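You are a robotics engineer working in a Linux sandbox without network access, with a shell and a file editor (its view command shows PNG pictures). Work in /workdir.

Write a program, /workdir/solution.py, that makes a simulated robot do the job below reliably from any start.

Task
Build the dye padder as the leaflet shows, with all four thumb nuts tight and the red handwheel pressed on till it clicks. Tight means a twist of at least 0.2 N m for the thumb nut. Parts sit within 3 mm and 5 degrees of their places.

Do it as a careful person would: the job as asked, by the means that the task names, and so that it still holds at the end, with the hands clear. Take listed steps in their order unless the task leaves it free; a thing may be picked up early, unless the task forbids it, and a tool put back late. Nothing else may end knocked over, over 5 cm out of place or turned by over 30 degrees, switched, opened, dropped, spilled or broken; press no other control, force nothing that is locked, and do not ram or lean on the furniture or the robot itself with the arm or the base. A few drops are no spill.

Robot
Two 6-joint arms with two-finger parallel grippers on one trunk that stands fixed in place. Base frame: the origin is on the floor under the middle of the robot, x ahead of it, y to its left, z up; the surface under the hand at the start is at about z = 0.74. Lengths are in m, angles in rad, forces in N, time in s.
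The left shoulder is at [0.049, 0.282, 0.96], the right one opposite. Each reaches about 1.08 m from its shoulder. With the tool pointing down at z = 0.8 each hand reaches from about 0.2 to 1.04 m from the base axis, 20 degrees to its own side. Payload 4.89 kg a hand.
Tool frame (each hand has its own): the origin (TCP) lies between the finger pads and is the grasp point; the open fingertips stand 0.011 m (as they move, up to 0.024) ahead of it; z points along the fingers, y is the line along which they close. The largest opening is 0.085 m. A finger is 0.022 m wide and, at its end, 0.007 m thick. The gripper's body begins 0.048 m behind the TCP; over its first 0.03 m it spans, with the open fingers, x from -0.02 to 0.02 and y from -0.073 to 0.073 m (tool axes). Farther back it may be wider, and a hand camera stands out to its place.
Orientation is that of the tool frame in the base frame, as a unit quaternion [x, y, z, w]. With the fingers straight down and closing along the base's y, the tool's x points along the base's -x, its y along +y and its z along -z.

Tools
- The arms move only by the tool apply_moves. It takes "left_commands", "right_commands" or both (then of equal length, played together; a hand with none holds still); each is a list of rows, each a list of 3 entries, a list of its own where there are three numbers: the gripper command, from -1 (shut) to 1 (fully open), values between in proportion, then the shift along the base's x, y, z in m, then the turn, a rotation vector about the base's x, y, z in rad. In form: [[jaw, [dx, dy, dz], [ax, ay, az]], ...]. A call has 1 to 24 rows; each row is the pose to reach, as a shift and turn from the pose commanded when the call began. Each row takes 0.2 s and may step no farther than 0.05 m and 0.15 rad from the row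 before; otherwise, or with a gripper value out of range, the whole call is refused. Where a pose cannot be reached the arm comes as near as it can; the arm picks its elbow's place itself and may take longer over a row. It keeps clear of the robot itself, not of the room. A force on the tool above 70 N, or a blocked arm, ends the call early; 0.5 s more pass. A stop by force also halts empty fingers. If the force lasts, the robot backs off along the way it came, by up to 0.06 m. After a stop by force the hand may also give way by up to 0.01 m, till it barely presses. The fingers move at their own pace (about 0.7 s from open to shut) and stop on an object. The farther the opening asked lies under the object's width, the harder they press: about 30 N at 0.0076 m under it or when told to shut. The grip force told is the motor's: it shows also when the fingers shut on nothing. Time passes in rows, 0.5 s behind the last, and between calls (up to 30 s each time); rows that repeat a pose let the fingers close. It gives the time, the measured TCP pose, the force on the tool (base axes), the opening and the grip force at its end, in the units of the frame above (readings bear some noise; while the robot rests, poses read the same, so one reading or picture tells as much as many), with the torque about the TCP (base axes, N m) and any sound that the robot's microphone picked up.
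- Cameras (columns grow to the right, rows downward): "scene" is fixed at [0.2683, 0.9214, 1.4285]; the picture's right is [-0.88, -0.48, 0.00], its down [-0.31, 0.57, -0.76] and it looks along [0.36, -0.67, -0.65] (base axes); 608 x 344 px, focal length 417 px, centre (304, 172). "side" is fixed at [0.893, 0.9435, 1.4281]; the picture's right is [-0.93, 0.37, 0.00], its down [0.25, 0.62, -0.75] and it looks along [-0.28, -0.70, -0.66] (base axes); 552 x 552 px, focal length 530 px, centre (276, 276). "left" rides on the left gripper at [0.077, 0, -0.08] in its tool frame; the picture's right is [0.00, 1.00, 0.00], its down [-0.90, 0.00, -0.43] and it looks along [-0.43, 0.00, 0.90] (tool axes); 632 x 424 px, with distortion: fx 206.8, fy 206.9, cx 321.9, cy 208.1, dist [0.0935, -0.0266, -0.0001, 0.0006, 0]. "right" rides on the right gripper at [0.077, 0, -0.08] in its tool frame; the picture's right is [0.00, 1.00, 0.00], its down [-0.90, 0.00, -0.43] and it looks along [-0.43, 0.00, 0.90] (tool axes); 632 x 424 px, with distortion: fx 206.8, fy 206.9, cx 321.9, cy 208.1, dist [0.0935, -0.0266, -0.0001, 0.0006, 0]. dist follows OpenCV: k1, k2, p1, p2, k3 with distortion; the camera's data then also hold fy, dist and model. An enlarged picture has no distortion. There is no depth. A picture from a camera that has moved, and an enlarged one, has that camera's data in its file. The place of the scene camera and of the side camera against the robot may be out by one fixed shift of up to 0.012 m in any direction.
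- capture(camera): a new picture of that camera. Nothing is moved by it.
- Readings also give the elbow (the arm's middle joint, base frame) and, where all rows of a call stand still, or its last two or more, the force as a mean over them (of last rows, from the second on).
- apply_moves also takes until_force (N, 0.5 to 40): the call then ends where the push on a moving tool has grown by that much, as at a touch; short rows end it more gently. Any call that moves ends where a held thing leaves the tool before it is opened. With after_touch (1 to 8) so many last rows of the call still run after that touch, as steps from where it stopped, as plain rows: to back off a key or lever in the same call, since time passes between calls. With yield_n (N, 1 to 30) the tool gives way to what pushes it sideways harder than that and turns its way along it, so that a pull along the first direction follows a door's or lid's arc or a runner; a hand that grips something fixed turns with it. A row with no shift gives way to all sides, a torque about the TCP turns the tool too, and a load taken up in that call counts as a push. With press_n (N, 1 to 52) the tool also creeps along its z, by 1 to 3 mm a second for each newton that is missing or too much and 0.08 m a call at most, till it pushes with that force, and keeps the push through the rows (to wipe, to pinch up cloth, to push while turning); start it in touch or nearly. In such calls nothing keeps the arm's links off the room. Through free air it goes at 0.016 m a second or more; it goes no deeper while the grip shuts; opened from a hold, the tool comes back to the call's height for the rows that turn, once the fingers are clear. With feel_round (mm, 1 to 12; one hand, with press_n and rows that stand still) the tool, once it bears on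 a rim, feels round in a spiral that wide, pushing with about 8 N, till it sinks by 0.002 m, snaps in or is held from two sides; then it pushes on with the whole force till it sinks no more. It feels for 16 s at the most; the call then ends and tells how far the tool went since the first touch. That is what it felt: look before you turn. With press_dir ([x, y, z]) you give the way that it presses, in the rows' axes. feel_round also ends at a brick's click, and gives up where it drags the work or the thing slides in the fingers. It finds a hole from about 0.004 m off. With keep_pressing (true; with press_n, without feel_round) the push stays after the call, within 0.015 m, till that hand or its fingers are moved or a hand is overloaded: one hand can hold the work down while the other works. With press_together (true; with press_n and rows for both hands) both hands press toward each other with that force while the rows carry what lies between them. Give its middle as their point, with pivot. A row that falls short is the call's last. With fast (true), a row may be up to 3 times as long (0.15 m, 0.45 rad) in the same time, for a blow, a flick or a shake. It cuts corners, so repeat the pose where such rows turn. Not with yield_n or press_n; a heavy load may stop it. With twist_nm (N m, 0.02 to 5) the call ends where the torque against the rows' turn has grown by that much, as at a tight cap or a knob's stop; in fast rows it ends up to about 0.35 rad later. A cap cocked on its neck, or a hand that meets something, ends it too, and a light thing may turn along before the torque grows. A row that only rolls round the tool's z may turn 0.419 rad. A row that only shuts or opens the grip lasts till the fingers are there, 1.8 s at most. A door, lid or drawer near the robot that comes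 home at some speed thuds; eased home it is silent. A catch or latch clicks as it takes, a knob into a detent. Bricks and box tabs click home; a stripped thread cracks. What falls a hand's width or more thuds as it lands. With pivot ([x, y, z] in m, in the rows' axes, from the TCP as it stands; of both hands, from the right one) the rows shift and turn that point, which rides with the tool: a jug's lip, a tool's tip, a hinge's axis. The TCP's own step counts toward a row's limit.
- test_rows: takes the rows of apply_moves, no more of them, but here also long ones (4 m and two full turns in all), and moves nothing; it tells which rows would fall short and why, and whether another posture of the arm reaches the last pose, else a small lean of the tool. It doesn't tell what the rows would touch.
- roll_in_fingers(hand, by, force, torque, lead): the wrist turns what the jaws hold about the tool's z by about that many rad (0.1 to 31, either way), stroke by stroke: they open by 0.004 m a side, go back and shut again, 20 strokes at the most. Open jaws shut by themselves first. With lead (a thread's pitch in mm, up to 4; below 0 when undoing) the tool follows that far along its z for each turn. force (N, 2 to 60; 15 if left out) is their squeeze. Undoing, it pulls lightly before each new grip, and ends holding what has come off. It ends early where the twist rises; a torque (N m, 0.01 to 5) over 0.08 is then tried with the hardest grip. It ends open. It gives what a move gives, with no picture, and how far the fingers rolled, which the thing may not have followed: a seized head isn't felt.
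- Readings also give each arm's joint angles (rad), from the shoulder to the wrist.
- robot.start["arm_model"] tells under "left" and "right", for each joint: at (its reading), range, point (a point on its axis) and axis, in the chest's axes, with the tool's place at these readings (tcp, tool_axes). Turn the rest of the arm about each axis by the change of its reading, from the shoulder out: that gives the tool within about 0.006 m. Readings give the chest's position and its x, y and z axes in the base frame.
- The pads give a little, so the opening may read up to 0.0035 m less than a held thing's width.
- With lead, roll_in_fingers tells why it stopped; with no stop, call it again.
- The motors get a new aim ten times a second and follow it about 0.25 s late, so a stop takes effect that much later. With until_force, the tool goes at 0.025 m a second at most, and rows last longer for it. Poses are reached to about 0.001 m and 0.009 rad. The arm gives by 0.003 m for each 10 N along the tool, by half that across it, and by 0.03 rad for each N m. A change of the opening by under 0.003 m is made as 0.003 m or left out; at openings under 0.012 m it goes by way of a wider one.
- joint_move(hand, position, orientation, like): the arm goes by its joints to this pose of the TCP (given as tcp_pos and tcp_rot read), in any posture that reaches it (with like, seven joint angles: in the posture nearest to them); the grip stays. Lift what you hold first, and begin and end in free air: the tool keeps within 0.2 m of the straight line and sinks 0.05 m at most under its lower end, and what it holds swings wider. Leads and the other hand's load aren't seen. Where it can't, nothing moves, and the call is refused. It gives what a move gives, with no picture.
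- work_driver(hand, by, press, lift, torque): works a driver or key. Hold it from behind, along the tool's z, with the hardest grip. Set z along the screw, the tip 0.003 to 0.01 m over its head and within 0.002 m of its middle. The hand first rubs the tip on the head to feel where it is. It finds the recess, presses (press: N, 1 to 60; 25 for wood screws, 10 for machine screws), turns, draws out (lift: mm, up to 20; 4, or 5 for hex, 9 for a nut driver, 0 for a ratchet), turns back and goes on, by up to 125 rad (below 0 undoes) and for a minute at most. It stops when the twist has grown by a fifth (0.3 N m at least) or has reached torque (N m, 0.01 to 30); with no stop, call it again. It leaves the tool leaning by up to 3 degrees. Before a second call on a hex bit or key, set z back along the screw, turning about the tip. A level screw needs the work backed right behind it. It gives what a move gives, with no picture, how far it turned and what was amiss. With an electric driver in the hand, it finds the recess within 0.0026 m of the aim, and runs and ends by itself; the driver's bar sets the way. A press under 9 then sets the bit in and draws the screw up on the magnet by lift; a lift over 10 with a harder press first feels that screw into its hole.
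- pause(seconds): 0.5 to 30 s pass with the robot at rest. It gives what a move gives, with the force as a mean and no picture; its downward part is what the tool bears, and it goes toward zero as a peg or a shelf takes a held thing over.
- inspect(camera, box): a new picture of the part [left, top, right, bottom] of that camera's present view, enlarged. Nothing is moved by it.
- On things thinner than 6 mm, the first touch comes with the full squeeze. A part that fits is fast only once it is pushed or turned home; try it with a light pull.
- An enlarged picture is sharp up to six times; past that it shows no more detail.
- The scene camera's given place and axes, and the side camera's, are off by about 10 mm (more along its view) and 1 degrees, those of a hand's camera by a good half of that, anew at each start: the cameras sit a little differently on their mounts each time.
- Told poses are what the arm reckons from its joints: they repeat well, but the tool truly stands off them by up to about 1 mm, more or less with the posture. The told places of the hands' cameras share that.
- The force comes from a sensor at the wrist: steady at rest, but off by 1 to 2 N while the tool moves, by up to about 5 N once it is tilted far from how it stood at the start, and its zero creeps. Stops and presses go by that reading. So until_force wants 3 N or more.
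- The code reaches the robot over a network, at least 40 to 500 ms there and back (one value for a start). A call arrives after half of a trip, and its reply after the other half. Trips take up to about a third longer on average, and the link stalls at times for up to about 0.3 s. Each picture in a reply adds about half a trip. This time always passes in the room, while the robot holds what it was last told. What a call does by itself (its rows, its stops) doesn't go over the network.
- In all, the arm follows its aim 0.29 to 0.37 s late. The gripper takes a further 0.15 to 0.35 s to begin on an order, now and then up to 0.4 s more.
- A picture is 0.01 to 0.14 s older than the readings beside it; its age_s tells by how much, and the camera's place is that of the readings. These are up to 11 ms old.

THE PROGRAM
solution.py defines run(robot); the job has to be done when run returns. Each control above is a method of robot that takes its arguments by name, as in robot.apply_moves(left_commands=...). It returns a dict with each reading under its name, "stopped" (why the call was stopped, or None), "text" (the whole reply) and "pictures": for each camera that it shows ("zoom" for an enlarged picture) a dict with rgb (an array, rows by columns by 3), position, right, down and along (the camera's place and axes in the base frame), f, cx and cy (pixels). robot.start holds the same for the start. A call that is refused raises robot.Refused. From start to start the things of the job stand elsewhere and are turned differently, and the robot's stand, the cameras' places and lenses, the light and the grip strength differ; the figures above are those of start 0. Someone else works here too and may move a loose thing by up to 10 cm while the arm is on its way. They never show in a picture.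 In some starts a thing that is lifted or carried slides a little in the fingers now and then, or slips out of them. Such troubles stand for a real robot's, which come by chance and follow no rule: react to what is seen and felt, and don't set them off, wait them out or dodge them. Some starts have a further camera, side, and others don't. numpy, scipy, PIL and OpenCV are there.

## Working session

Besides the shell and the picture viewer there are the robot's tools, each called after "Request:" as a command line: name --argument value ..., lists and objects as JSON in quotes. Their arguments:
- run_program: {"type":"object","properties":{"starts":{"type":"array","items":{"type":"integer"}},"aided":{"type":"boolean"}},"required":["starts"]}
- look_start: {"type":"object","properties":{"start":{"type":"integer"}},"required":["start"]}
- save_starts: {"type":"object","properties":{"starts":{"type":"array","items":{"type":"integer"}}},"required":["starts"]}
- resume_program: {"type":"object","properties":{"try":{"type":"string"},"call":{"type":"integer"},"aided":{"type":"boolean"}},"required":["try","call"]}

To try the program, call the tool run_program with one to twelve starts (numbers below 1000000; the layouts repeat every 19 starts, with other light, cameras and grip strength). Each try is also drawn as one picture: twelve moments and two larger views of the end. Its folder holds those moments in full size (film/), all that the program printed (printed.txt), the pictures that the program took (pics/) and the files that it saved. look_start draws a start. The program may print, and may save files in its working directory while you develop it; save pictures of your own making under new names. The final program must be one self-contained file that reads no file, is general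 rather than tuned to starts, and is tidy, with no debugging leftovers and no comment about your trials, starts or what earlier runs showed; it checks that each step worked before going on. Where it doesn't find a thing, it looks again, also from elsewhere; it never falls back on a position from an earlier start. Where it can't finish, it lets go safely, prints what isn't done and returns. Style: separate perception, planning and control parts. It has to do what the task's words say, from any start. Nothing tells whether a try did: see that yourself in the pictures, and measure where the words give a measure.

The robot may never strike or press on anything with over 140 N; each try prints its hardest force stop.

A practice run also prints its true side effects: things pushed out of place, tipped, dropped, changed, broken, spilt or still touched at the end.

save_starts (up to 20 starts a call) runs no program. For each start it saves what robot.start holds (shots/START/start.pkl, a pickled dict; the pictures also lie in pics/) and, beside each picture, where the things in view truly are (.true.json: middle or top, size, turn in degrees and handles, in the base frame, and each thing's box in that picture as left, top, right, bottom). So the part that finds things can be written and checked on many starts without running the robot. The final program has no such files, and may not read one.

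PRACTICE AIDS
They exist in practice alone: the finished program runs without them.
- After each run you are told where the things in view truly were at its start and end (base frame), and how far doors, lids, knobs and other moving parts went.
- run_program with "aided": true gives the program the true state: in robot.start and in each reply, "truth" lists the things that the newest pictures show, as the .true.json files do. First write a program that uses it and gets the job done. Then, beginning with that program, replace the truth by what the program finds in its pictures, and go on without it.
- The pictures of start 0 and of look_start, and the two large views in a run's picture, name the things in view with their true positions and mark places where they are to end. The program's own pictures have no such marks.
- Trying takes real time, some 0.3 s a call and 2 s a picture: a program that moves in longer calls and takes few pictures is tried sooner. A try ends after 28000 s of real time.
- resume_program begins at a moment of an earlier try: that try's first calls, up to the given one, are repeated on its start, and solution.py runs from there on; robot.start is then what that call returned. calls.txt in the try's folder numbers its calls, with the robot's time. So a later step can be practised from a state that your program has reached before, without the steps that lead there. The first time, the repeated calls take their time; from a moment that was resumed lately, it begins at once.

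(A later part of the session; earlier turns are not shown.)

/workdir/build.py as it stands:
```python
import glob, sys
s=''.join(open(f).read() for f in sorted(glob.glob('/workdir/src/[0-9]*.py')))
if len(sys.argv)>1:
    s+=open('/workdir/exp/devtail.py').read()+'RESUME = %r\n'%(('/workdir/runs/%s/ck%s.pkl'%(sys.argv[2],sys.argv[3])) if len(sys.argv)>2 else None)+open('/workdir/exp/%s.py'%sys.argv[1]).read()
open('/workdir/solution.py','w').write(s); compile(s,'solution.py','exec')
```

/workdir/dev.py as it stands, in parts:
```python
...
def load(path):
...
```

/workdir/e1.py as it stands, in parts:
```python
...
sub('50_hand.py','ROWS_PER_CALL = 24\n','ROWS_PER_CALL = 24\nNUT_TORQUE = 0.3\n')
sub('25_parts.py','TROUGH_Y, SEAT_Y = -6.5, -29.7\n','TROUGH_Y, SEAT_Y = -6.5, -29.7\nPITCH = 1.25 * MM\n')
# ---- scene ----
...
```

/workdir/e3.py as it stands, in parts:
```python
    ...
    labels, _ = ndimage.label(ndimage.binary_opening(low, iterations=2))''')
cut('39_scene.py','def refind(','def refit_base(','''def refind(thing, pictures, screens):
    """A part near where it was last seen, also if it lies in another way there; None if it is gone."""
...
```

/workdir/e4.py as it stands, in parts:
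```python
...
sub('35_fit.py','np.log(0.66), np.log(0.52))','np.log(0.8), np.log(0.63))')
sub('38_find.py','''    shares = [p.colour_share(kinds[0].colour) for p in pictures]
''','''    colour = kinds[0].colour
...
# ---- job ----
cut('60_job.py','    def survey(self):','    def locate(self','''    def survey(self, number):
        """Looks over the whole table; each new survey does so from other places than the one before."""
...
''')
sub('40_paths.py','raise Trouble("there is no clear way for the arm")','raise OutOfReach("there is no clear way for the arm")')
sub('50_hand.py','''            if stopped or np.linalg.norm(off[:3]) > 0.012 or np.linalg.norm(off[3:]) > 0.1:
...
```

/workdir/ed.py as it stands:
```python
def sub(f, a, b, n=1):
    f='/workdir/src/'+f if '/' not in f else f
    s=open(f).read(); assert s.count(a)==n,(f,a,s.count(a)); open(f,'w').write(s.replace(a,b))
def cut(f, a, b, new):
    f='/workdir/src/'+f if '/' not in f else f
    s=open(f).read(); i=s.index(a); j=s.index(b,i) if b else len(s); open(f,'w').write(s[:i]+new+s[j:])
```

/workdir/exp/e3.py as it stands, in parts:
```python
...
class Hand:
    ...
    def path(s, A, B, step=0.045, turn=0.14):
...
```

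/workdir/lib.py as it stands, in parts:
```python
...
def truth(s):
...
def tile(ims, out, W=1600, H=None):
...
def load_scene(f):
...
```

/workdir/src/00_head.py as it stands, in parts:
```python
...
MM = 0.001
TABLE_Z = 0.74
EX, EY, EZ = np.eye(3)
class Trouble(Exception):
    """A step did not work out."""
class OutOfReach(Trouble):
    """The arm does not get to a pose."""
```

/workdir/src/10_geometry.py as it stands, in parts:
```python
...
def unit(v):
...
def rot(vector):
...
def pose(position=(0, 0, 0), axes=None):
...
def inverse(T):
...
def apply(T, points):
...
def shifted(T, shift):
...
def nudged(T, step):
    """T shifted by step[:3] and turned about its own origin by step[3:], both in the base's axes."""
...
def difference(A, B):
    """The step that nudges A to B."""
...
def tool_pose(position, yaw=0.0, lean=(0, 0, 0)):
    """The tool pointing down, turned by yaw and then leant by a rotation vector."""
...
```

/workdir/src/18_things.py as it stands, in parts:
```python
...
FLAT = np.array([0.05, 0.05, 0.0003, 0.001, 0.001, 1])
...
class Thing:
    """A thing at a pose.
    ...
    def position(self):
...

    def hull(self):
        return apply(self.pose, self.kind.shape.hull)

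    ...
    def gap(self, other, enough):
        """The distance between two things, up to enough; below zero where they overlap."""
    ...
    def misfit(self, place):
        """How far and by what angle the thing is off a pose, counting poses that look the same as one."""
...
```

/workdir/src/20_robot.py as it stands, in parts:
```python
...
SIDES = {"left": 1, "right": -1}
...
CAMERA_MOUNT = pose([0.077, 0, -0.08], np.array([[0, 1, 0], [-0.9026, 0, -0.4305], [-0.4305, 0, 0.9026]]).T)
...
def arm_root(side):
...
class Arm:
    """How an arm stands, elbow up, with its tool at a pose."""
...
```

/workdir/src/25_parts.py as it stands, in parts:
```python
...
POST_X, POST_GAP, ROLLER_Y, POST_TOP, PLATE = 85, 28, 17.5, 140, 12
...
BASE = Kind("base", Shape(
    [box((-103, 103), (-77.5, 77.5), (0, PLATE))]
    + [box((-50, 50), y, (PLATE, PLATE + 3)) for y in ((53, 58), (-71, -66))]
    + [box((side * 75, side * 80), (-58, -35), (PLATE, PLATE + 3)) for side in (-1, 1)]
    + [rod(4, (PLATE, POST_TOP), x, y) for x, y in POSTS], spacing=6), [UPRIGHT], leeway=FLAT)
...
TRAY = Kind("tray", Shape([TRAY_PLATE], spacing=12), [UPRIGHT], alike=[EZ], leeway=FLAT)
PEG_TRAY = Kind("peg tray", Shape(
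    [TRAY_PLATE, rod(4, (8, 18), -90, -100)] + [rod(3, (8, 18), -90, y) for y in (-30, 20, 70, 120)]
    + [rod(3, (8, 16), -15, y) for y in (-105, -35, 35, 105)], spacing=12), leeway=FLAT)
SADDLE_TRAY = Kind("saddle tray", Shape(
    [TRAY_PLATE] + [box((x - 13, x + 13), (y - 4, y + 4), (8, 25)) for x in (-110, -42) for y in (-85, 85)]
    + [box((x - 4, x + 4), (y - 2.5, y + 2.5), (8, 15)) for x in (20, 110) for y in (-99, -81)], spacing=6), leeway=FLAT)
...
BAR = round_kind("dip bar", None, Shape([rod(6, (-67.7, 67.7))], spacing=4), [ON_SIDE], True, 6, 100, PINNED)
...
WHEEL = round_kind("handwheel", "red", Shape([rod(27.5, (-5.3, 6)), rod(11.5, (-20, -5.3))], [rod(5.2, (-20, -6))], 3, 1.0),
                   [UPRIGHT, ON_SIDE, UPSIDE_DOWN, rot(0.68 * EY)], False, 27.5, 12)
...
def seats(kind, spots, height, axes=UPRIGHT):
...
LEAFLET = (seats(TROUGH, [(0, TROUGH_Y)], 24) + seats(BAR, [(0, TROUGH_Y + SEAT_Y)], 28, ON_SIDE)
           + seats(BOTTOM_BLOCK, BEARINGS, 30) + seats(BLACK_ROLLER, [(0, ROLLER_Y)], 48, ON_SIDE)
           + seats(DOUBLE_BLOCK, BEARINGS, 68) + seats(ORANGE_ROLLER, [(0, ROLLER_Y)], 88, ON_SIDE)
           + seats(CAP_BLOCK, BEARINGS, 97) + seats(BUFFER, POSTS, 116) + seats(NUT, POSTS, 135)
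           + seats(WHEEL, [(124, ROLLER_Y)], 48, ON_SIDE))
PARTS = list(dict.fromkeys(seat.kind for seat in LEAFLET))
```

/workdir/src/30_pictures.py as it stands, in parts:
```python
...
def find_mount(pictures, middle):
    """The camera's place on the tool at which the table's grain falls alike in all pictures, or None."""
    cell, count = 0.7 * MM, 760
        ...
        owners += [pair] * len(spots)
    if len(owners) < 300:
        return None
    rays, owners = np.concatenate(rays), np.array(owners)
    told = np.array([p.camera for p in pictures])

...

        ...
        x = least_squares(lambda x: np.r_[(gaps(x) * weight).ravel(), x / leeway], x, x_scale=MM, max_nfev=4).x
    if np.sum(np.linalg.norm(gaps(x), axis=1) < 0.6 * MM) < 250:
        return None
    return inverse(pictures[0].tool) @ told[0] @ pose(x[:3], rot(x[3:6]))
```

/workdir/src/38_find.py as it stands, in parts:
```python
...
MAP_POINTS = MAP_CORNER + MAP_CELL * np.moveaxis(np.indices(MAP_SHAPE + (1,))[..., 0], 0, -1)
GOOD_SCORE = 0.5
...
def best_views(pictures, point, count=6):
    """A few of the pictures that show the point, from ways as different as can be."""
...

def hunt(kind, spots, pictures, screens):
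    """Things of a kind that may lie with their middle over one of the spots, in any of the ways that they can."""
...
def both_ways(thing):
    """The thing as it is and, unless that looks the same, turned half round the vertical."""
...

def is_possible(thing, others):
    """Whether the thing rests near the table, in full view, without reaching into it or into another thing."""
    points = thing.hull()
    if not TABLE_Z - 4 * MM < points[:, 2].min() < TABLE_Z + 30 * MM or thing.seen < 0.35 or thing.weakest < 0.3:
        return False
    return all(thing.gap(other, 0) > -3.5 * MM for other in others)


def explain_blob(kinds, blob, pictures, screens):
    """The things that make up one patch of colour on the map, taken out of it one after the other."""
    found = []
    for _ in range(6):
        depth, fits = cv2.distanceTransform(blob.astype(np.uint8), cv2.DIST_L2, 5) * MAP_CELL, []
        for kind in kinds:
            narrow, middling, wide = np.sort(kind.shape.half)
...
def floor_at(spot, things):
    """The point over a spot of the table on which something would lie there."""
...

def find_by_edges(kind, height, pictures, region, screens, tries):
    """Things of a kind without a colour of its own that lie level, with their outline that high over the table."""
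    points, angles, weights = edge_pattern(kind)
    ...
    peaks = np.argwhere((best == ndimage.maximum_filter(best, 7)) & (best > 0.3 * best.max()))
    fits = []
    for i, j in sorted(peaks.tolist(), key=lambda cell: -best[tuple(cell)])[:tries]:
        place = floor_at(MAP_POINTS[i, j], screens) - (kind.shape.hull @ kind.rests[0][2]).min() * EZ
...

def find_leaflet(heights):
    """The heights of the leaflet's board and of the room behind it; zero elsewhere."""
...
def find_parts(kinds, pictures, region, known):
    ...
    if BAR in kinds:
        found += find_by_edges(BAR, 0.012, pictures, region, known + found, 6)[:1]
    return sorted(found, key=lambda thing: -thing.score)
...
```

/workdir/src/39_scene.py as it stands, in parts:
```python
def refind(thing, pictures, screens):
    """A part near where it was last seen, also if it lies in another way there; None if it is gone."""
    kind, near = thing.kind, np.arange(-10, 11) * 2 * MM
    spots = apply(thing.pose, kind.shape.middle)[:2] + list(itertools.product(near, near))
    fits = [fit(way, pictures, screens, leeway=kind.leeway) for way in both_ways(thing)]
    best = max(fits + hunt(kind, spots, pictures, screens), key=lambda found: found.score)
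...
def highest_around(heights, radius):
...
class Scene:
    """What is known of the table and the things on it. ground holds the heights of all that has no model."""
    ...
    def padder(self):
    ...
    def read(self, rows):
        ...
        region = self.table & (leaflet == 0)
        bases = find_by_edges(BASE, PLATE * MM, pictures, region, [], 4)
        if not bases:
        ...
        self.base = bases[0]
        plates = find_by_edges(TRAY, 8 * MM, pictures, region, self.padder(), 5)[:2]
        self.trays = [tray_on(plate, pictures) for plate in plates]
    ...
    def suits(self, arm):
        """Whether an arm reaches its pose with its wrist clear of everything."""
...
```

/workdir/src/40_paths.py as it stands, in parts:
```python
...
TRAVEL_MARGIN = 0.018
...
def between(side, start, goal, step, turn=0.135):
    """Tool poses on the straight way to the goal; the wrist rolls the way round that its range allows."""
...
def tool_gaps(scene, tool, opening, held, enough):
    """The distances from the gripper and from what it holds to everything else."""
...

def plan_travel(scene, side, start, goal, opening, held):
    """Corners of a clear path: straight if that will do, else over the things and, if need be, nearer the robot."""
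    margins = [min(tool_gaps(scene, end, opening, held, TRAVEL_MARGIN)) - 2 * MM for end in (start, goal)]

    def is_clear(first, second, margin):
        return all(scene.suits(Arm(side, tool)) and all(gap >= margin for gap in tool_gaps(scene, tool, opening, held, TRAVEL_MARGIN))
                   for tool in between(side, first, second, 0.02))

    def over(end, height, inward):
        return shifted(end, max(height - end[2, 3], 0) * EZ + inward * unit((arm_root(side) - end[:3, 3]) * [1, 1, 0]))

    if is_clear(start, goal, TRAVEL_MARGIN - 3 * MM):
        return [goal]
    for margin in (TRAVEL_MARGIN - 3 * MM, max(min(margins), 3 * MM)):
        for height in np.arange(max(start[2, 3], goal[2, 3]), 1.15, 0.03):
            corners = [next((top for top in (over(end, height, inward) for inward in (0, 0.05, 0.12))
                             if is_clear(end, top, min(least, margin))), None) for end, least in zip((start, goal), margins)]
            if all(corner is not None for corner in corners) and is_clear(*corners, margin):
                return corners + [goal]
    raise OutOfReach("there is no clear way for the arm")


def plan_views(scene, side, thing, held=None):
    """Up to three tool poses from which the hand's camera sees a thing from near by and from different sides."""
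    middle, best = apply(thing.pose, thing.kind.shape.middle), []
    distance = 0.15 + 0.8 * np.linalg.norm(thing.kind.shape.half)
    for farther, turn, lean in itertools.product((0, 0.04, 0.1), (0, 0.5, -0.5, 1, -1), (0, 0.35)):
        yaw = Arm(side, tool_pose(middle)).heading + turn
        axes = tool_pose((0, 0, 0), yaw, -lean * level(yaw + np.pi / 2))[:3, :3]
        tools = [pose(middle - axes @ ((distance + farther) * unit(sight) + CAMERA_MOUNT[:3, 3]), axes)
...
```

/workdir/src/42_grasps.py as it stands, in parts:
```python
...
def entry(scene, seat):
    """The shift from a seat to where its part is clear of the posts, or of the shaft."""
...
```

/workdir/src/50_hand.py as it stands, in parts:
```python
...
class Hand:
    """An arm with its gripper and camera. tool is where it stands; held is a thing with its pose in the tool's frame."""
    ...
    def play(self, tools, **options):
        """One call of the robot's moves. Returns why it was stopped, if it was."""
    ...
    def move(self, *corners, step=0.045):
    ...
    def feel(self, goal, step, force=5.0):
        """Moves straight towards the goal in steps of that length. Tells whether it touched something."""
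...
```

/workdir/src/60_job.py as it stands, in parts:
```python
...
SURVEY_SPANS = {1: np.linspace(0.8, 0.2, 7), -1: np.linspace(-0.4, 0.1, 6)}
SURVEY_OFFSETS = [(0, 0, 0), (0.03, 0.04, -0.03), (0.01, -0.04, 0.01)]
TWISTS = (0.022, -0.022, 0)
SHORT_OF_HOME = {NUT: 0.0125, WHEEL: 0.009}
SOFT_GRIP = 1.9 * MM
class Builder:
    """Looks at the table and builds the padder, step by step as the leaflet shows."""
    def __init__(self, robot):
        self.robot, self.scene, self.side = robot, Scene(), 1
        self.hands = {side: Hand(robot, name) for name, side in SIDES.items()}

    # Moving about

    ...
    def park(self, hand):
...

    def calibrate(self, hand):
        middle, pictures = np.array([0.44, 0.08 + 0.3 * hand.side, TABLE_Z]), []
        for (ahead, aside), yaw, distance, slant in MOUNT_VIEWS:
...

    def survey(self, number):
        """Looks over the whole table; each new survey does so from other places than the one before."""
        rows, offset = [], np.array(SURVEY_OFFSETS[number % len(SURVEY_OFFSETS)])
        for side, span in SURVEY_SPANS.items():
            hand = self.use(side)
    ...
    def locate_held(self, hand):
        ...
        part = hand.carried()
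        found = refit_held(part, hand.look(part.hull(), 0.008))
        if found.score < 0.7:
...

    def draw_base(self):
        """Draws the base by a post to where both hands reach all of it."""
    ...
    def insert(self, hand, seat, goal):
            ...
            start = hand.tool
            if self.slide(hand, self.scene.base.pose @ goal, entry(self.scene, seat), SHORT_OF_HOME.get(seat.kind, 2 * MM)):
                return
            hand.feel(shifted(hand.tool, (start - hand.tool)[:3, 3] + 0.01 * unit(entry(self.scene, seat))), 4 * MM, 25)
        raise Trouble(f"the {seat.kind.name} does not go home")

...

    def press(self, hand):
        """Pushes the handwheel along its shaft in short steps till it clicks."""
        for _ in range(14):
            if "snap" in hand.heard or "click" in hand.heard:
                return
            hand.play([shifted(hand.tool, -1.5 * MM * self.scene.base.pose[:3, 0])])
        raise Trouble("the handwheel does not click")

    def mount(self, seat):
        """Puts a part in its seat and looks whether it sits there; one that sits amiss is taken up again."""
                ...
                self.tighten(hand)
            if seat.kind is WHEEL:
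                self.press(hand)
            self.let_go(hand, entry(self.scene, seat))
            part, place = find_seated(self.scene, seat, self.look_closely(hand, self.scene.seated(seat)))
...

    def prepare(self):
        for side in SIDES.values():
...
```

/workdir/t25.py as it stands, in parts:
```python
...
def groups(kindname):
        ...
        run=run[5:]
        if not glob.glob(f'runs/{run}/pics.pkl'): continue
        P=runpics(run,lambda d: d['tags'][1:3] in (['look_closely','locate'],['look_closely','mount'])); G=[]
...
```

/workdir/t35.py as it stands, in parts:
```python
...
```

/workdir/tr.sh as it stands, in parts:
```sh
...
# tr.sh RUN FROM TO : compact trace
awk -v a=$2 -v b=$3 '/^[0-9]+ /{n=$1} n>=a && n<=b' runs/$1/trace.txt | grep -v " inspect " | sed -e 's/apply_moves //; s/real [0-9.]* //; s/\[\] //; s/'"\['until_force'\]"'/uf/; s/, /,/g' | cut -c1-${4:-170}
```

```bash
cd /workdir && cat > e5.py <<'E'
from ed import *
cut('40_paths.py','def plan_travel(','def plan_views(','''def plan_travel(scene, side, start, goal, opening, held):
    """Corners of a clear path: straight if that will do, else over the things and, if need be, nearer the robot."""
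    def gaps(tool):
        return tool_gaps(scene, tool, opening, held, TRAVEL_MARGIN)

    def is_clear(first, second, margin):
        return all(scene.suits(Arm(side, tool)) and all(gap >= margin for gap in gaps(tool))
                   for tool in between(side, first, second, 0.02))

    def over(end, height, margin):
        inward = unit((arm_root(side) - end[:3, 3]) * [1, 1, 0])
        for shift, lean in ((0, 0), (0.05, 0), (0.12, 0), (0, 0.3), (0.05, 0.3), (0.12, 0.3)):
            top = nudged(end, np.r_[max(height - end[2, 3], 0) * EZ + shift * inward, lean * np.cross(EZ, inward)])
            if is_clear(end, top, margin):
                return top
        return None

    if is_clear(start, goal, TRAVEL_MARGIN - 3 * MM):
        return [goal]
    margins = [min(gaps(end)) - 2 * MM for end in (start, goal)]
    for margin in (TRAVEL_MARGIN - 3 * MM, max(min(margins), 3 * MM)):
        for height in np.arange(max(start[2, 3], goal[2, 3]), 1.15, 0.03):
            corners = [over(end, height, min(least, margin)) for end, least in zip((start, goal), margins)]
            if all(corner is not None for corner in corners) and is_clear(*corners, margin):
                return corners + [goal]
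    raise OutOfReach("there is no clear way for the arm")


''')
cut('60_job.py','    def calibrate(self','    def survey(self','''    def calibrate(self, hand, offset):
        middle, pictures = np.array([0.44, 0.08 + 0.3 * hand.side, TABLE_Z]) + offset * [1, 1, 0], []
        for (ahead, aside), yaw, distance, slant in MOUNT_VIEWS:
            tool = tool_pose((0, 0, 0), hand.side * yaw) @ pose(axes=rot(slant * EY))
            camera = tool @ CAMERA_MOUNT
            hand.move(shifted(tool, middle + [ahead, hand.side * aside, 0] - distance * camera[:3, 2] - camera[:3, 3]))
            pictures.append(hand.inspect((166, 50, 476, 258)))
        hand.white = np.median([np.median(picture.rgb, axis=(0, 1)) for picture in pictures], axis=0)
        hand.mount = find_mount(pictures, middle)

''')
sub('30_pictures.py','''in all pictures, or None."""''','''in all pictures."""''')
sub('30_pictures.py','''    if len(owners) < 300:
        return None
''','''    if len(owners) < 300:
        raise Trouble("a hand's camera sees too little of the table's grain")
''')
sub('30_pictures.py','''< 0.6 * MM) < 250:
        return None
''','''< 0.6 * MM) < 250:
        raise Trouble("the pictures of a hand's camera do not agree")
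''')
sub('60_job.py','''    def survey(self, number):
        """Looks over the whole table; each new survey does so from other places than the one before."""
        rows, offset = [], np.array(SURVEY_OFFSETS[number % len(SURVEY_OFFSETS)])
''','''    def survey(self, offset):
        """Looks over the whole table, from places that are shifted by offset."""
        rows = []
''')
sub('60_job.py','SURVEY_OFFSETS = [(0, 0, 0), (0.03, 0.04, -0.03), (0.01, -0.04, 0.01)]','VIEW_OFFSETS = np.array([(0, 0, 0), (0.03, 0.04, -0.03), (0.01, -0.04, 0.01)])')
sub('60_job.py','''            if self.slide(hand, self.scene.base.pose @ goal, entry(self.scene, seat), SHORT_OF_HOME.get(seat.kind, 2 * MM)):
                return
            hand.feel(shifted(hand.tool, (start - hand.tool)[:3, 3] + 0.01 * unit(entry(self.scene, seat))), 4 * MM, 25)
''','''            way, home = entry(self.scene, seat), SHORT_OF_HOME.get(seat.kind, 2 * MM)
            if self.slide(hand, self.scene.base.pose @ goal, way, home) and (seat.kind is not WHEEL or self.press(hand)):
                return
            hand.feel(shifted(hand.tool, (start - hand.tool)[:3, 3] + 0.01 * unit(way)), 4 * MM, 25)
''')
cut('60_job.py','    def press(self','    def mount(self','''    def press(self, hand):
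        """Pushes the handwheel along its shaft in short steps. Tells whether it clicked."""
        for _ in range(14):
            hand.play([shifted(hand.tool, -1.5 * MM * self.scene.base.pose[:3, 0])])
            if "snap" in hand.heard or "click" in hand.heard:
                return True
        return False

''')
sub('60_job.py','''            if seat.kind is WHEEL:
                self.press(hand)
''','')
cut('60_job.py','    def prepare(self',None,'''    def work(self, offset):
        """Looks at everything anew and does the steps of the leaflet that are left."""
        self.empty_hands()
        for side, hand in self.hands.items():
            if hand.mount is CAMERA_MOUNT:
                self.calibrate(self.use(side), offset)
        self.survey(offset)
        self.draw_base()
        for seat in LEAFLET[len(self.scene.filled):]:
            self.mount(seat)

    def withdraw(self):
        with contextlib.suppress(*self.mishaps):
            self.empty_hands()
        for hand in self.hands.values():
            with contextlib.suppress(*self.mishaps):
                self.park(hand)

    def build(self):
        """Works till all is done or one step has failed too often. Returns the seats that are still empty."""
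        setbacks = []
        while len(setbacks) < 16 and setbacks.count(len(self.scene.filled)) < 5:
            try:
                self.work(VIEW_OFFSETS[len(setbacks) % len(VIEW_OFFSETS)])
                break
            except self.mishaps as mishap:
                print(f"Setback: {mishap}.")
                setbacks.append(len(self.scene.filled))
        self.withdraw()
        return LEAFLET[len(self.scene.filled):]


def run(robot):
    left_over = Builder(robot).build()
    if left_over:
        print("Not done:", ", ".join(seat.kind.name for seat in left_over))
    else:
        print("The padder is built.")
''')
sub('60_job.py','''        self.hands = {side: Hand(robot, name) for name, side in SIDES.items()}
''','''        self.hands = {side: Hand(robot, name) for name, side in SIDES.items()}
        self.mishaps = (Trouble, robot.Refused, ValueError)
''')
sub('60_job.py','self.robot, self.scene, self.side = robot, Scene(), 1','self.scene, self.side = Scene(), 1')
E
python e5.py; python t35.py 2>&1 | tail -12 | cut -c1-200
cat > exp/devtail.py <<'E'


# ---- development hooks ----
import pickle, time, traceback, os, sys
np.set_printoptions(precision=1, suppress=True, linewidth=200)
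KINDS = {k.name: k for k in PARTS + [BASE, TRAY, PEG_TRAY, SADDLE_TRAY]}
enc = lambda t: t and (t.kind.name, t.pose.copy(), t.score)
def dec(e):
    if not e: return None
    t = Thing(KINDS[e[0]], e[1]); t.score = e[2]; return t
class Counted:
    def __init__(s, robot): s.r, s.n, s.start, s.Refused, s.last, s.t = robot, 0, robot.start, robot.Refused, robot.start, 0
    def __getattr__(s, name):
        f = getattr(s.r, name)
        def g(**k):
            s.n += 1; t0 = time.time(); s.last = r = f(**k); h = k.get('hand') or k.get('camera') or ('left' if 'left_commands' in k else 'right'); s.t = r.get('t') or s.t
            TRACE.write(f"{s.n} {name} {h} {len(k.get(h + '_commands', []))} {[x for x in k if 'commands' not in x and x not in ('box', 'camera')]} t={r.get('t')} real {time.time() - t0:.1f} F{r.get(h + '_ft_force')} M{r.get(h + '_moment')} w{r.get(h + '_gripper_width')} g{r.get(h + '_grasp_force')} p{r.get(h + '_tcp_pos')} { {k: v for k, v in r.items() if not k.startswith(('left_', 'right_', 'chest', 'left joints', 'right joints')) and k not in ('t', 'text', 'pictures', 'truth') and v and 'as was asked' not in str(v)} or ''} {'TOUCH' * ('as was asked' in (r.get('stopped') or ''))}\n"); return r
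        return g
TRACE = open('trace.txt', 'w', buffering=1); B = R = None
def state(b):
    sc = b.scene
    return dict(base=enc(sc.base), trays=[enc(t) for t in sc.trays], loose=[enc(t) for t in sc.loose], n=len(sc.filled))
def checkpoint(b, name=''):
    d = state(b); sc = b.scene
    d.update(table=sc.table, ground=sc.ground.astype(np.float32), calls=R.n, side=b.side, hands={s: dict({k: v for k, v in vars(h).items() if k not in ('robot', 'held', 'heard', 'lens')}, held=enc(h.held)) for s, h in b.hands.items()})
    pickle.dump(d, open(f'ck{R.n}.pkl', 'wb')); TRACE.write(f'CHECKPOINT {R.n} {name} filled {len(sc.filled)}\n')
def restore(robot, f):
    d = pickle.load(open(f, 'rb')); b = Builder.__new__(Builder); robot.n = d['calls']; sc = b.scene = Scene(); b.mishaps = (Trouble, robot.Refused, ValueError)
    sc.table = d['table']; sc.ground = d['ground']; sc.high_ground = highest_around(sc.ground, .05); sc.base = dec(d['base']); sc.trays = [dec(e) for e in d['trays']]; sc.loose = [dec(e) for e in d['loose']]; sc.filled = LEAFLET[:d['n']]
    b.hands = {}; b.side = d.get('side', -1); lenses = None
    for s, v in d['hands'].items():
        h = b.hands[s] = Hand.__new__(Hand); vars(h).update(v); h.robot = robot; h.heard = ''; h.held = dec(v['held'])
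        if 'lens' not in v: h.lens = pickle.load(open(os.path.dirname(f) + '/lens.pkl', 'rb'))[s]
    return b
_inspect = Hand.inspect
def inspect(self, box):
    p = _inspect(self, box); fr = sys._getframe(1); tags = []
    while fr: tags.append(fr.f_code.co_name); fr = fr.f_back
    d = dict(R.last['pictures']['zoom']); d['rgb'] = cv2.imencode('.png', d['rgb'])[1]
    pickle.dump(dict(d, hand=self.name, width=self.opening, tags=tags, call=R.n, mount=self.mount, white=self.white, held=enc(self.held), scene=state(B)), PICS); PICS.flush()
    return p
Hand.inspect = inspect; PICS = open('pics.pkl', 'wb')
_fit = fit
def fit(thing, pictures, *a, **k):
    r = _fit(thing, pictures, *a, **k); who = sys._getframe(1).f_code.co_name
    if who.startswith(('refit', 'refind')) or who == '<genexpr>' and sys._getframe(2).f_code.co_name == 'refit_held': TRACE.write(f'  {who} {r.kind.name} {r.score:.2f} seen {r.seen:.2f} moved {difference(thing.pose, r.pose) * 1000}\n')
    return r
_find_seated = find_seated
def find_seated(scene, seat, pictures):
    part, place = _find_seated(scene, seat, pictures); d, a = part.misfit(place)
    TRACE.write(f'SEATED {len(scene.filled)} {seat.kind.name} {part.score:.2f} {(inverse(scene.base.pose)[:3, :3] @ (part.position - place[:3, 3])) * 1000} {d * 1000:.1f} mm {np.degrees(a):.1f} deg\n')
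    return part, place
def wrap_method(name, after):
    f = getattr(Builder, name)
    def g(self, *a, **k):
        r = f(self, *a, **k); after(self, r); return r
    setattr(Builder, name, g)
def surveyed(b, r):
    TRACE.write('FOUND ' + '; '.join(f'{t.kind.name} {t.score:.2f} ({t.position[0] * 1000:.0f} {t.position[1] * 1000:.0f} {t.position[2] * 1000:.0f})' for t in [b.scene.base] + b.scene.loose) + '\n'); checkpoint(b, 'surveyed')
wrap_method('survey', surveyed); wrap_method('mount', lambda b, r: checkpoint(b)); wrap_method('draw_base', lambda b, r: checkpoint(b, 'drawn'))
wrap_method('slide', lambda b, r: TRACE.write(f'SLIDE {r}\n'))
_print = print
def print(*a):
    TRACE.write(' '.join(map(str, a)) + '\n')
    if str(a[0]).startswith('Setback'): TRACE.write(traceback.format_exc()); checkpoint(B, 'trouble'); a = (R.n, len(B.scene.filled)) + a
    _print(*a)
def run(robot):
    global B, R
    R = Counted(robot); t0 = time.time()
    B = restore(R, RESUME) if RESUME else Builder(R)
    pickle.dump({s: dict(h.lens, rgb=np.zeros(h.lens['rgb'].shape[:2] + (0,))) for s, h in B.hands.items()}, open('lens.pkl', 'wb'))
    try: main(B)
    except Exception as e: print('FAILED at call', R.n, repr(e)); TRACE.write(traceback.format_exc()); checkpoint(B, 'failed')
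    print('filled', len(B.scene.filled), 'calls', R.n, 'robot %.0f real %.0f' % (R.t, time.time() - t0))
E
cat > exp/m1.py <<'E'
def main(b):
    b.build()
E
cat > exp/m2.py <<'E'
def main(b):
    for n in (10, 14, 18):
        try: b.mount(LEAFLET[n])
        except Trouble as e: print('Setback', e); b.empty_hands()
    b.withdraw()
E
python build.py m2 013_start5 442
```

```text
0.08 0.018 True 0.8041376648417798
0.12 0.018 False 0.8148493108896009
[array([[ 0.94,  0.06, -0.33,  0.54],
       [ 0.13, -0.97,  0.19,  0.22],
       [-0.31, -0.23, -0.92,  1.08],
       [ 0.  ,  0.  ,  0.  ,  1.  ]]), array([[-0.88,  0.48,  0.  ,  0.32],
       [ 0.48,  0.88,  0.  , -0.62],
       [ 0.  ,  0.  , -1.  ,  1.08],
       [ 0.  ,  0.  ,  0.  ,  1.  ]]), array([[-0.88,  0.48,  0.  ,  0.32],
       [ 0.48,  0.88,  0.  , -0.62],
       [ 0.  ,  0.  , -1.  ,  1.08],
       [ 0.  ,  0.  ,  0.  ,  1.  ]])]
```

Request:
resume_program --try "013_start5" --call 442

```text
start 5: the program ran to its end; ended at 1061 s after 107 calls; force stops 0; side effects: none; picture: runs/020_start5/film.png
truly, at the start (base frame, m): padder base middle [0.721, 0.337, 0.81], turned -174.0 degrees; dye trough middle [0.783, 0.626, 0.76], turned -89.0 degrees; dip bar middle [0.738, 0.509, 0.754], turned 89.0 degrees; bottom bearing block middle [0.768, 0.105, 0.766], turned -90.0 degrees; bottom bearing block middle [0.768, 0.055, 0.766], turned -90.0 degrees; double bearing block middle [0.768, 0.005, 0.768], turned -90.0 degrees; double bearing block middle [0.794, -0.096, 0.768], turned 164.0 degrees; cap bearing block middle [0.684, -0.095, 0.757], turned -96.0 degrees; cap bearing block middle [0.731, -0.172, 0.755], turned 17.0 degrees; black roller middle [0.633, 0.59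, 0.77], turned 179.0 degrees; orange roller middle [0.566, 0.602, 0.77], turned 179.0 degrees; spring buffer middle [0.581, -0.047, 0.758], turned 166.0 degrees; spring buffer middle [0.602, 0.091, 0.758], turned -176.0 degrees; spring buffer middle [0.693, 0.142, 0.749], turned 1.0 degrees; spring buffer middle [0.531, -0.005, 0.749], turned 92.0 degrees; thumb nut middle [0.697, 0.064, 0.755], turned 42.0 degrees
truly, at the end (base frame, m): padder base middle [0.437, 0.196, 0.81], turned -137.0 degrees; dye trough middle [0.433, 0.2, 0.764], turned -136.0 degrees; dip bar middle [0.411, 0.222, 0.768], turned 134.0 degrees; bottom bearing block middle [0.511, 0.241, 0.77], turned -137.0 degrees; bottom bearing block middle [0.387, 0.125, 0.77], turned -137.0 degrees; double bearing block middle [0.387, 0.125, 0.808], turned -137.0 degrees; double bearing block middle [0.511, 0.241, 0.808], turned -136.0 degrees; cap bearing block middle [0.387, 0.124, 0.837], turned -137.0 degrees; cap bearing block middle [0.511, 0.242, 0.837], turned 43.0 degrees; black roller middle [0.443, 0.177, 0.788], turned 133.0 degrees; orange roller middle [0.45, 0.184, 0.828], turned 133.0 degrees; spring buffer middle [0.581, -0.047, 0.758], turned 166.0 degrees; spring buffer middle [0.492, 0.262, 0.856], turned -81.0 degrees; spring buffer middle [0.693, 0.142, 0.749], turned 1.0 degrees; thumb nut middle [0.697, 0.064, 0.755], turned 42.0 degrees; thumb nut middle [0.558, 0.053, 0.755], turned 0.0 degrees
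filled 13 calls 549 robot 1060 real 731
```

```bash
cd /workdir && grep -n "SEATED\|SLIDE" runs/020_start5/trace.txt; ./tr.sh 020_start5 483 540 190 | grep -v genexpr | head -60
```

```text
29:SLIDE True
40:SEATED 10 spring buffer 0.87 [-0.4  0.2 -0.3] 0.6 mm 0.2 deg
68:SLIDE True
85:SEATED 11 thumb nut 0.84 [-1.   0.4  0.2] 1.1 mm 1.8 deg
129:SLIDE True
144:SEATED 12 handwheel 0.69 [1.5 0.9 1.2] 2.1 mm 1.6 deg
483 right 6 t=783.5 F[0.3,0.0,-0.6] M[-0.02,0.02,-0.02] w0.0257 g40.8 p[0.6753,-0.1499,0.8159]  
484 right 18 t=787.9 F[0.3,0.1,-0.1] M[-0.02,0.01,-0.01] w0.0257 g40.8 p[0.4899,0.261,0.9242]  
  refit_base base 0.76 seen 0.37 moved [-0.3  0.4 -0.1  0.   0.1 -3.6]
487 right 2 t=789.4 F[0.7,0.2,0.1] M[-0.01,0.09,0.0] w0.0257 g40.5 p[0.489,0.2608,0.919]  
488 right 2 t=790.6 F[0.6,-0.1,0.2] M[0.02,0.07,-0.01] w0.0257 g40.2 p[0.489,0.2606,0.9151]  
489 right 8 uf t=792.9 F[2.4,1.5,4.1] M[0.0,-0.04,0.01] w0.0257 g41.1 p[0.4892,0.2607,0.9063]  
490 right 3 uf t=794.6 F[3.0,1.8,0.2] M[0.08,-0.05,0.02] w0.0251 g40.5 p[0.4899,0.2607,0.901]  TOUCH
SLIDE True
492 right 19 ['twist_nm'] t=799.4 F[-2.3,-1.9,0.7] M[-0.2,-0.09,0.02] w0.0251 g40.8 p[0.4913,0.2623,0.9006]  
493 right 1 t=800.8 F[0.1,0.1,0.0] M[-0.03,0.01,-0.01] w0.0332 g0.0 p[0.4914,0.2628,0.9008]  
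494 right 2 t=801.9 F[-0.2,0.3,-0.1] M[-0.06,-0.03,-0.02] w0.0332 g0.0 p[0.492,0.2618,0.9007]  
495 roll_in_fingers right 0 ['hand','by','torque','lead'] t=866.4 F[-0.1,0.0,0.1] M[-0.01,-0.03,-0.01] w0.0384 g0.0 p[0.4907,0.2617,0.8983] {'fingers rolled': 15.708,'strokes': 6} 
496 roll_in_fingers right 0 ['hand','by','torque','lead'] t=931.3 F[0.4,0.0,-0.3] M[-0.01,0.06,-0.02] w0.0381 g0.0 p[0.491,0.2616,0.8961] {'fingers rolled': 15.708,'strokes': 6} 
497 roll_in_fingers right 0 ['hand','by','torque','lead'] t=967.7 F[0.7,-0.3,0.1] M[0.04,0.09,-0.01] w0.0384 g0.1 p[0.4909,0.2615,0.8951] {'stopped': 'the twist at the wrist rose to the torq
498 right 1 t=969.1 F[0.8,0.0,0.0] M[0.0,0.1,-0.01] w0.0465 g0.1 p[0.4909,0.2615,0.8951]  
499 right 3 t=970.4 F[0.9,0.0,-0.7] M[-0.01,0.12,-0.04] w0.0465 g0.1 p[0.4909,0.2616,0.9161]  
500 right 1 t=972.0 F[0.7,-0.2,-0.2] M[0.03,0.1,-0.04] w0.0853 g0.0 p[0.4909,0.2616,0.9161]  
501 right 6 t=974.0 F[0.4,0.0,0.0] M[0.01,0.04,-0.03] w0.0853 g0.0 p[0.4808,0.3522,0.943]  
503 right 3 t=975.6 F[0.2,0.6,0.0] M[-0.09,0.02,0.0] w0.0853 g0.2 p[0.4919,0.2628,0.9411]  
505 right 3 t=977.1 F[0.2,0.1,0.3] M[-0.02,0.02,-0.02] w0.0853 g0.0 p[0.582,0.2624,0.9428]  
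  refit_base base 0.73 seen 0.21 moved [-0.2  0.  -0.1 -0.  -0.1 -4.8]
SEATED 11 thumb nut 0.84 [-1.   0.4  0.2] 1.1 mm 1.8 deg
CHECKPOINT 506  filled 12
507 right 10 t=980.1 F[0.8,0.5,0.0] M[-0.06,0.13,-0.02] w0.0853 g0.0 p[0.6047,-0.0942,0.8432]  
509 right 4 t=981.9 F[0.6,0.1,0.3] M[-0.03,0.09,-0.02] w0.0853 g0.0 p[0.5568,-0.1803,0.841]  
511 right 4 t=983.6 F[-0.4,0.4,-0.1] M[-0.08,-0.06,-0.02] w0.0853 g0.0 p[0.6346,-0.2407,0.8435]  
  refind handwheel 0.78 seen 1.00 moved [  0.1  -0.3  -0.7 -14.3   1.    0.2]
  refind handwheel 0.30 seen 1.00 moved [ -0.   -1.9   0.  177.2 -66.6  46.3]
  refind handwheel 0.78 seen 1.00 moved [ 0.  -0.  -0.  -0.2  0.2  0.2]
513 right 1 t=986.4 F[0.1,-0.1,0.4] M[-0.01,0.01,-0.02] w0.0632 g0.1 p[0.6346,-0.2406,0.8435]  
514 right 23 t=991.7 F[1.8,-2.2,2.9] M[0.51,0.08,-0.09] w0.0632 g0.3 p[0.5627,-0.1468,0.7908]  
515 right 14 uf t=995.3 F[2.0,-1.8,2.4] M[0.42,0.12,-0.14] w0.0632 g0.1 p[0.5611,-0.1785,0.7669]  
516 right 1 t=997.3 F[1.8,-1.8,2.2] M[0.39,0.09,-0.1] w0.0549 g40.7 p[0.5611,-0.1784,0.7665]  
517 right 6 t=999.2 F[2.0,-2.3,1.3] M[0.4,0.11,-0.14] w0.0549 g40.8 p[0.561,-0.1787,0.8063]  
518 right 18 t=1003.7 F[0.5,0.1,-0.3] M[0.0,0.07,0.0] w0.0549 g40.3 p[0.3324,0.0747,0.7949]  
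  refit_base base 0.00 seen 0.00 moved [0. 0. 0. 0. 0. 0.]
521 right 14 t=1007.7 F[0.2,0.0,-0.9] M[-0.01,0.02,-0.02] w0.0549 g40.6 p[0.3896,0.3075,0.9724]  
523 right 5 t=1009.6 F[0.5,0.5,-0.5] M[-0.09,0.08,-0.02] w0.0549 g40.4 p[0.4076,0.1637,0.9688]  
525 right 5 t=1011.6 F[-0.2,0.1,-0.5] M[-0.04,-0.04,-0.02] w0.0549 g40.4 p[0.5516,0.1604,0.9732]  
  refit_base base 0.72 seen 0.38 moved [ 0.2  0.1 -0.4  0.2  0.1 -1.7]
527 right 14 t=1015.6 F[0.6,0.1,-0.1] M[-0.03,0.09,0.01] w0.0549 g40.8 p[0.3322,0.076,0.7942]  
529 right 2 t=1016.9 F[0.4,0.1,-0.6] M[-0.02,0.05,-0.01] w0.0549 g40.4 p[0.336,0.0787,0.7938]  
530 right 2 t=1018.1 F[0.6,-0.4,-0.1] M[0.04,0.07,-0.02] w0.0549 g40.0 p[0.3389,0.0816,0.7948]  
531 right 8 uf t=1020.5 F[0.2,-0.4,-0.5] M[0.06,0.01,-0.02] w0.0549 g40.9 p[0.3471,0.0893,0.7944]  
532 right 7 uf t=1022.2 F[0.1,-0.2,-0.6] M[0.03,0.0,-0.01] w0.0549 g40.6 p[0.3498,0.0912,0.7942]  TOUCH
534 right 2 ['press_n','feel_round','press_dir'] t=1040.5 F[-4.9,-3.2,-1.4] M[-0.07,0.12,0.02] w0.0549 g40.9 p[0.3578,0.0964,0.7945] {'the right tool went since the first touch': [0.0018,-0.
SLIDE True
536 right 1 t=1041.7 F[-7.0,-5.6,-1.2] M[-0.11,0.19,0.01] w0.0549 g40.5 p[0.358,0.0964,0.7946]  
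537 right 1 t=1042.6 F[-8.7,-9.6,-0.4] M[-0.12,0.16,-0.01] w0.0549 g40.5 p[0.358,0.0966,0.7946]  
538 right 1 t=1043.6 F[-13.3,-13.4,0.3] M[-0.09,0.1,-0.01] w0.0549 g40.7 p[0.3581,0.0968,0.7945]  
539 right 1 t=1044.5 F[-14.1,-13.2,0.0] M[-0.15,0.11,0.01] w0.0549 g40.8 p[0.3587,0.0973,0.7945] {'heard': 'snap'} 
540 right 1 t=1046.8 F[0.0,0.4,-0.5] M[-0.06,0.0,-0.01] w0.0632 g0.1 p[0.3587,0.0973,0.7946]  
```

```bash
cd /workdir && python - <<'E'
from ed import *
sub('25_parts.py','seats(WHEEL, [(124, ROLLER_Y)]','seats(WHEEL, [(125, ROLLER_Y)]')
sub('60_job.py','WHEEL: 0.009}','WHEEL: 0.008}')
E
export OMP_NUM_THREADS=1 OPENBLAS_NUM_THREADS=1; (python t31.py 013_start10 013_start2 013_start3 > v/a.txt 2>&1 & python t13.py 009 10 11 12 13 14 15 16 17 18 > v/b.txt 2>&1; wait); cat v/a.txt v/b.txt; python build.py m1
```

```text
013_start10 0 39 n 0 41s 2 min 0.52 extra thumb nut 0.52/0.63 (945 664)
013_start10 1 39 n 2 32s 2 min 0.62 
013_start10 2 39 n 3 33s 2 min 0.61 
013_start10 3 39 n 3 32s 2 min 0.51 extra bottom block 0.51/0.78 (379 -457)
013_start2 0 39 n 0 32s 2 min 0.66 
013_start2 1 39 n 3 23s 2 min 0.69 
013_start2 2 39 n 3 22s 2 min 0.69 
013_start2 3 39 n 3 21s 2 min 0.67 
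013_start3 0 39 n 0 27s 2 min 0.52 extra bottom block 0.52/0.86 (620 940); OFF dip bar [ 99. 178.  -8.]
013_start3 1 39 n 1 24s 2 min 0.50 extra bottom block 0.50/0.86 (621 940)
013_start3 2 39 n 9 10s 2 min 0.78 
013_start3 3 39 n 10 8s 2 min 0.77 
10 34s 2 extra thumb nut 0.58/0.61 (899 728)
11 26s 2 extra thumb nut 0.65/0.77 (939 706); OFF dip bar [ 2.  5. -1.]
12 30s 2 
13 30s 2 OFF dip bar [ 2.  4. -1.]
14 30s 2 
15 43s 2 
16 33s 2 
17 35s 2 extra bottom block 0.52/0.84 (554 837); extra thumb nut 0.53/0.76 (976 601)
18 27s 2 
```

```bash
cd /workdir && cat > t36.py <<'E'
from t32 import *
import lib
S=surveys('013_start3')[0]; sc=load_scene('v/scene_013_start3_0.pkl')
bar=[t for t in sc.loose if t.kind is BAR][0]; tr=[t for t in truth(3) if t['name']=='dip bar'][0]; c=np.array(tr['centre']); print(bar.position,bar.score,c)
crops(S,sc,bar.position,'false',r0=.09); crops(S,sc,c,'true',6,r0=.09)
_f=lib.fit
def f(t,*a,**k):
    r=_f(t,*a,**k); print(t.position*1000,r.position*1000,'%.2f %.2f'%(r.score,r.weakest)); return r
lib.fit=f
others=[t for t in sc.loose if t.kind is not BAR]+[sc.base]+[Thing(TRAY,t.pose) for t in sc.trays]
print([t.position for t in find_by_edges(BAR,0.012,S,sc.table&(sc.ground<.8),others,6)])
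near=np.arange(-5,6)*2*MM
print('hunt'); hunt(BAR,c[:2]+list(itertools.product(near,near)),S,others)
lib.fit=_f
crops(pictures('009',11,'survey'),load_scene('v/scene11.pkl'),np.r_[939,706,750]/1000,'11 nut',r0=.06)
crops(pictures('009',10,'survey'),load_scene('v/scene10.pkl'),np.r_[899,728,750]/1000,'10 nut',r0=.06)
crops(surveys('013_start10')[3],load_scene('v/scene_013_start10_3.pkl'),np.r_[379,-457,750]/1000,'10 block',r0=.08)
tile(ims,'v/a.png',1830)
E
python t36.py
```

```text
[0.86 0.64 0.75] 0.6142819789668817 [0.76 0.46 0.75]
[870.  112.5 746. ] [870.14 109.98 746.  ] 0.60 0.42
[765.  455.  753.5] [761.36 455.37 753.5 ] 0.54 0.53
[860. 635. 746.] [859.97 635.53 746.  ] 0.61 0.34
[857.5 387.5 746. ] [854.98 386.05 746.  ] 0.51 0.26
[867.5 167.5 746. ] [869.14 167.91 746.  ] 0.54 0.29
[860. 295. 746.] [857.06 295.08 746.  ] 0.48 0.24
[array([0.87, 0.11, 0.75]), array([0.86, 0.64, 0.75]), array([0.76, 0.46, 0.75])]
hunt
[761. 458. 753.] [761.91 458.08 753.  ] 0.62 0.61
[763. 458. 753.] [761.87 456.96 753.  ] 0.76 0.76
```

View /workdir/v/a.png

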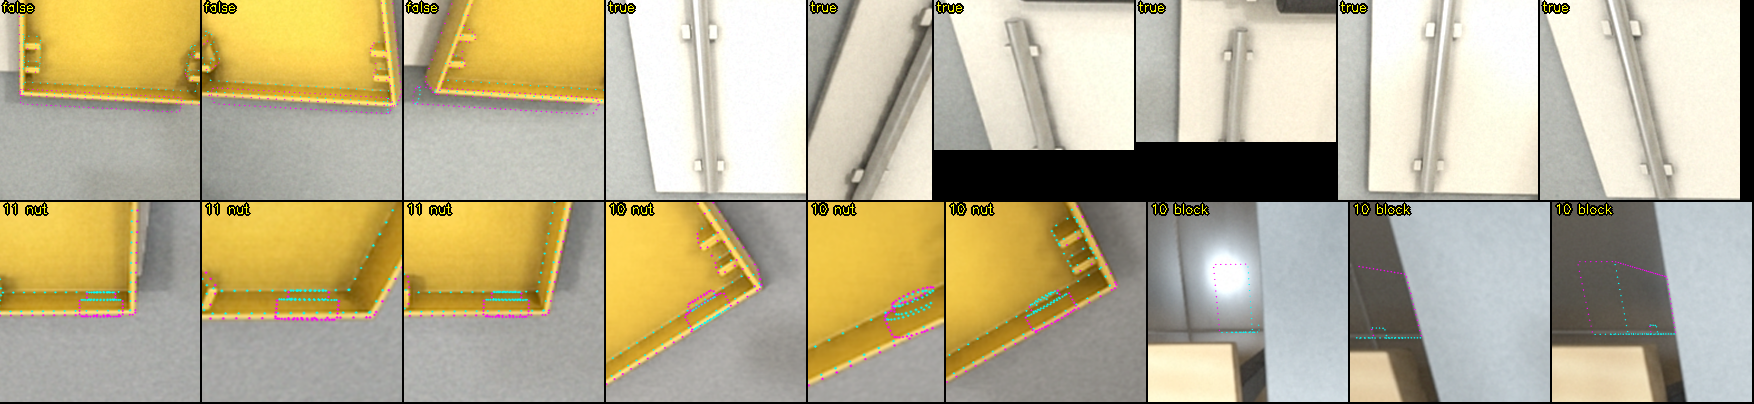

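```bash
cd /workdir && cat > e6.py <<'E'
from ed import *
cut('38_find.py','def is_possible(','def explain_blob(','''def is_possible(thing, others):
    """Whether the thing rests near the table, in full view, without reaching into it or into another thing."""
    shape = thing.kind.shape
    if not -4 * MM < thing.hull()[:, 2].min() - TABLE_Z < 30 * MM or thing.seen < 0.35 or thing.weakest < 0.3:
        return False
    return all(min(thing.gap(other, 0), other.distance(thing.middle()) - shape.half.min()) > -3.5 * MM for other in others)


def spots_round(thing, radius):
    """A grid of places on the table round the thing's middle."""
    return thing.middle()[:2] + list(itertools.product(np.arange(-radius, radius + MM, 2 * MM), repeat=2))


''')
sub('18_things.py','''    def hull(self):''','''    def middle(self):
        return apply(self.pose, self.kind.shape.middle)

    def hull(self):''')
sub('40_paths.py','middle, best = apply(thing.pose, thing.kind.shape.middle), []','middle, best = thing.middle(), []')
sub('39_scene.py','''    kind, near = thing.kind, np.arange(-10, 11) * 2 * MM
    spots = apply(thing.pose, kind.shape.middle)[:2] + list(itertools.product(near, near))
''','''    kind = thing.kind
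''')
sub('39_scene.py','hunt(kind, spots, pictures, screens)','hunt(kind, spots_round(thing, 0.02), pictures, screens)')
sub('38_find.py','''def find_by_edges(kind, height, pictures, region, screens, tries):
    """Things of a kind without a colour of its own that lie level, with their outline that high over the table."""''',
'''def edge_guesses(kind, height, pictures, region, screens, count):
    """The likeliest poses, each with its weight, of a level thing whose outline is that high over the table."""''')
cut('38_find.py','''    fits = []
    for i, j in sorted(peaks''','def find_leaflet(','''    for i, j in sorted(peaks.tolist(), key=lambda cell: -best[tuple(cell)])[:count]:
        place = floor_at(MAP_POINTS[i, j], screens) - (kind.shape.hull @ kind.rests[0][2]).min() * EZ
        yield best[i, j], Thing(kind, pose(place, rot(best_yaw[i, j] * EZ) @ kind.rests[0]))


def find_plates(kind, height, pictures, region, screens):
    """Things of a flat kind that stand on the table, best first."""
    fits = [(weight, fit(way, best_views(pictures, way.position, 8), screens, (5, 3, 2), FLAT))
            for weight, guess in edge_guesses(kind, height, pictures, region, screens, 5) for way in both_ways(guess)]
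    found = []
    for _, thing in sorted(fits, key=lambda pair: -pair[0] * pair[1].score):
        if thing.score > 0.8 * GOOD_SCORE and is_possible(thing, screens + found):
            found.append(thing)
    return found


def find_bar(pictures, region, screens):
    """The dip bar, which has no colour of its own, as a list of one or none."""
    bars = [bar for _, guess in edge_guesses(BAR, 0.012, pictures, region, screens, 6)
            for bar in hunt(BAR, spots_round(guess, 0.01), pictures, screens)]
    return sorted(bars, key=lambda bar: bar.score + bar.weakest)[-1:]


''')
sub('38_find.py','find_by_edges(BAR, 0.012, pictures, region, known + found, 6)[:1]','find_bar(pictures, region, known + found)')
sub('39_scene.py','find_by_edges(BASE, PLATE * MM, pictures, region, [], 4)','find_plates(BASE, PLATE * MM, pictures, region, [])')
sub('39_scene.py','find_by_edges(TRAY, 8 * MM, pictures, region, self.padder(), 5)[:2]','find_plates(TRAY, 8 * MM, pictures, region, self.padder())[:2]')
E
python e6.py; export OMP_NUM_THREADS=1 OPENBLAS_NUM_THREADS=1; (python t31.py 013_start10 013_start2 013_start3 013_start1006 > v/a.txt 2>&1 & python t13.py 009 10 11 12 13 14 15 16 17 18 > v/b.txt 2>&1; wait); cat v/a.txt v/b.txt; python build.py m1
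```

```text
013_start10 0 39 n 0 34s 2 min 0.61 OFF dip bar [ 2.  3. -1.]
013_start10 1 39 n 2 33s 2 min 0.62 
013_start10 2 39 n 3 29s 2 min 0.61 
013_start10 3 39 n 3 28s 2 min 0.51 extra bottom block 0.51/0.78 (379 -457)
013_start2 0 39 n 0 29s 2 min 0.58 
013_start2 1 39 n 3 20s 2 min 0.69 
013_start2 2 39 n 3 22s 2 min 0.69 
013_start2 3 39 n 3 26s 2 min 0.67 
013_start3 0 39 n 0 37s 2 min 0.52 extra bottom block 0.52/0.86 (620 940)
013_start3 1 39 n 1 32s 2 min 0.50 extra bottom block 0.50/0.86 (621 940)
013_start3 2 39 n 9 13s 2 min 0.78 
013_start3 3 39 n 10 11s 2 min 0.77 
013_start1006 0 39 n 0 38s 2 min 0.74 
013_start1006 1 39 n 3 26s 2 min 0.75 
013_start1006 2 39 n 3 26s 2 min 0.73 
013_start1006 3 39 n 3 26s 2 min 0.74 
10 27s 2 OFF dip bar [ 2.  3. -1.]
11 27s 2 OFF dip bar [ 0.  3. -1.]
12 28s 2 
13 27s 2 OFF dip bar [ 2.  3. -1.]
14 27s 2 OFF dip bar [-1.  3. -1.]
15 39s 2 
16 35s 2 
17 47s 2 extra bottom block 0.52/0.84 (554 837)
18 35s 2 
```

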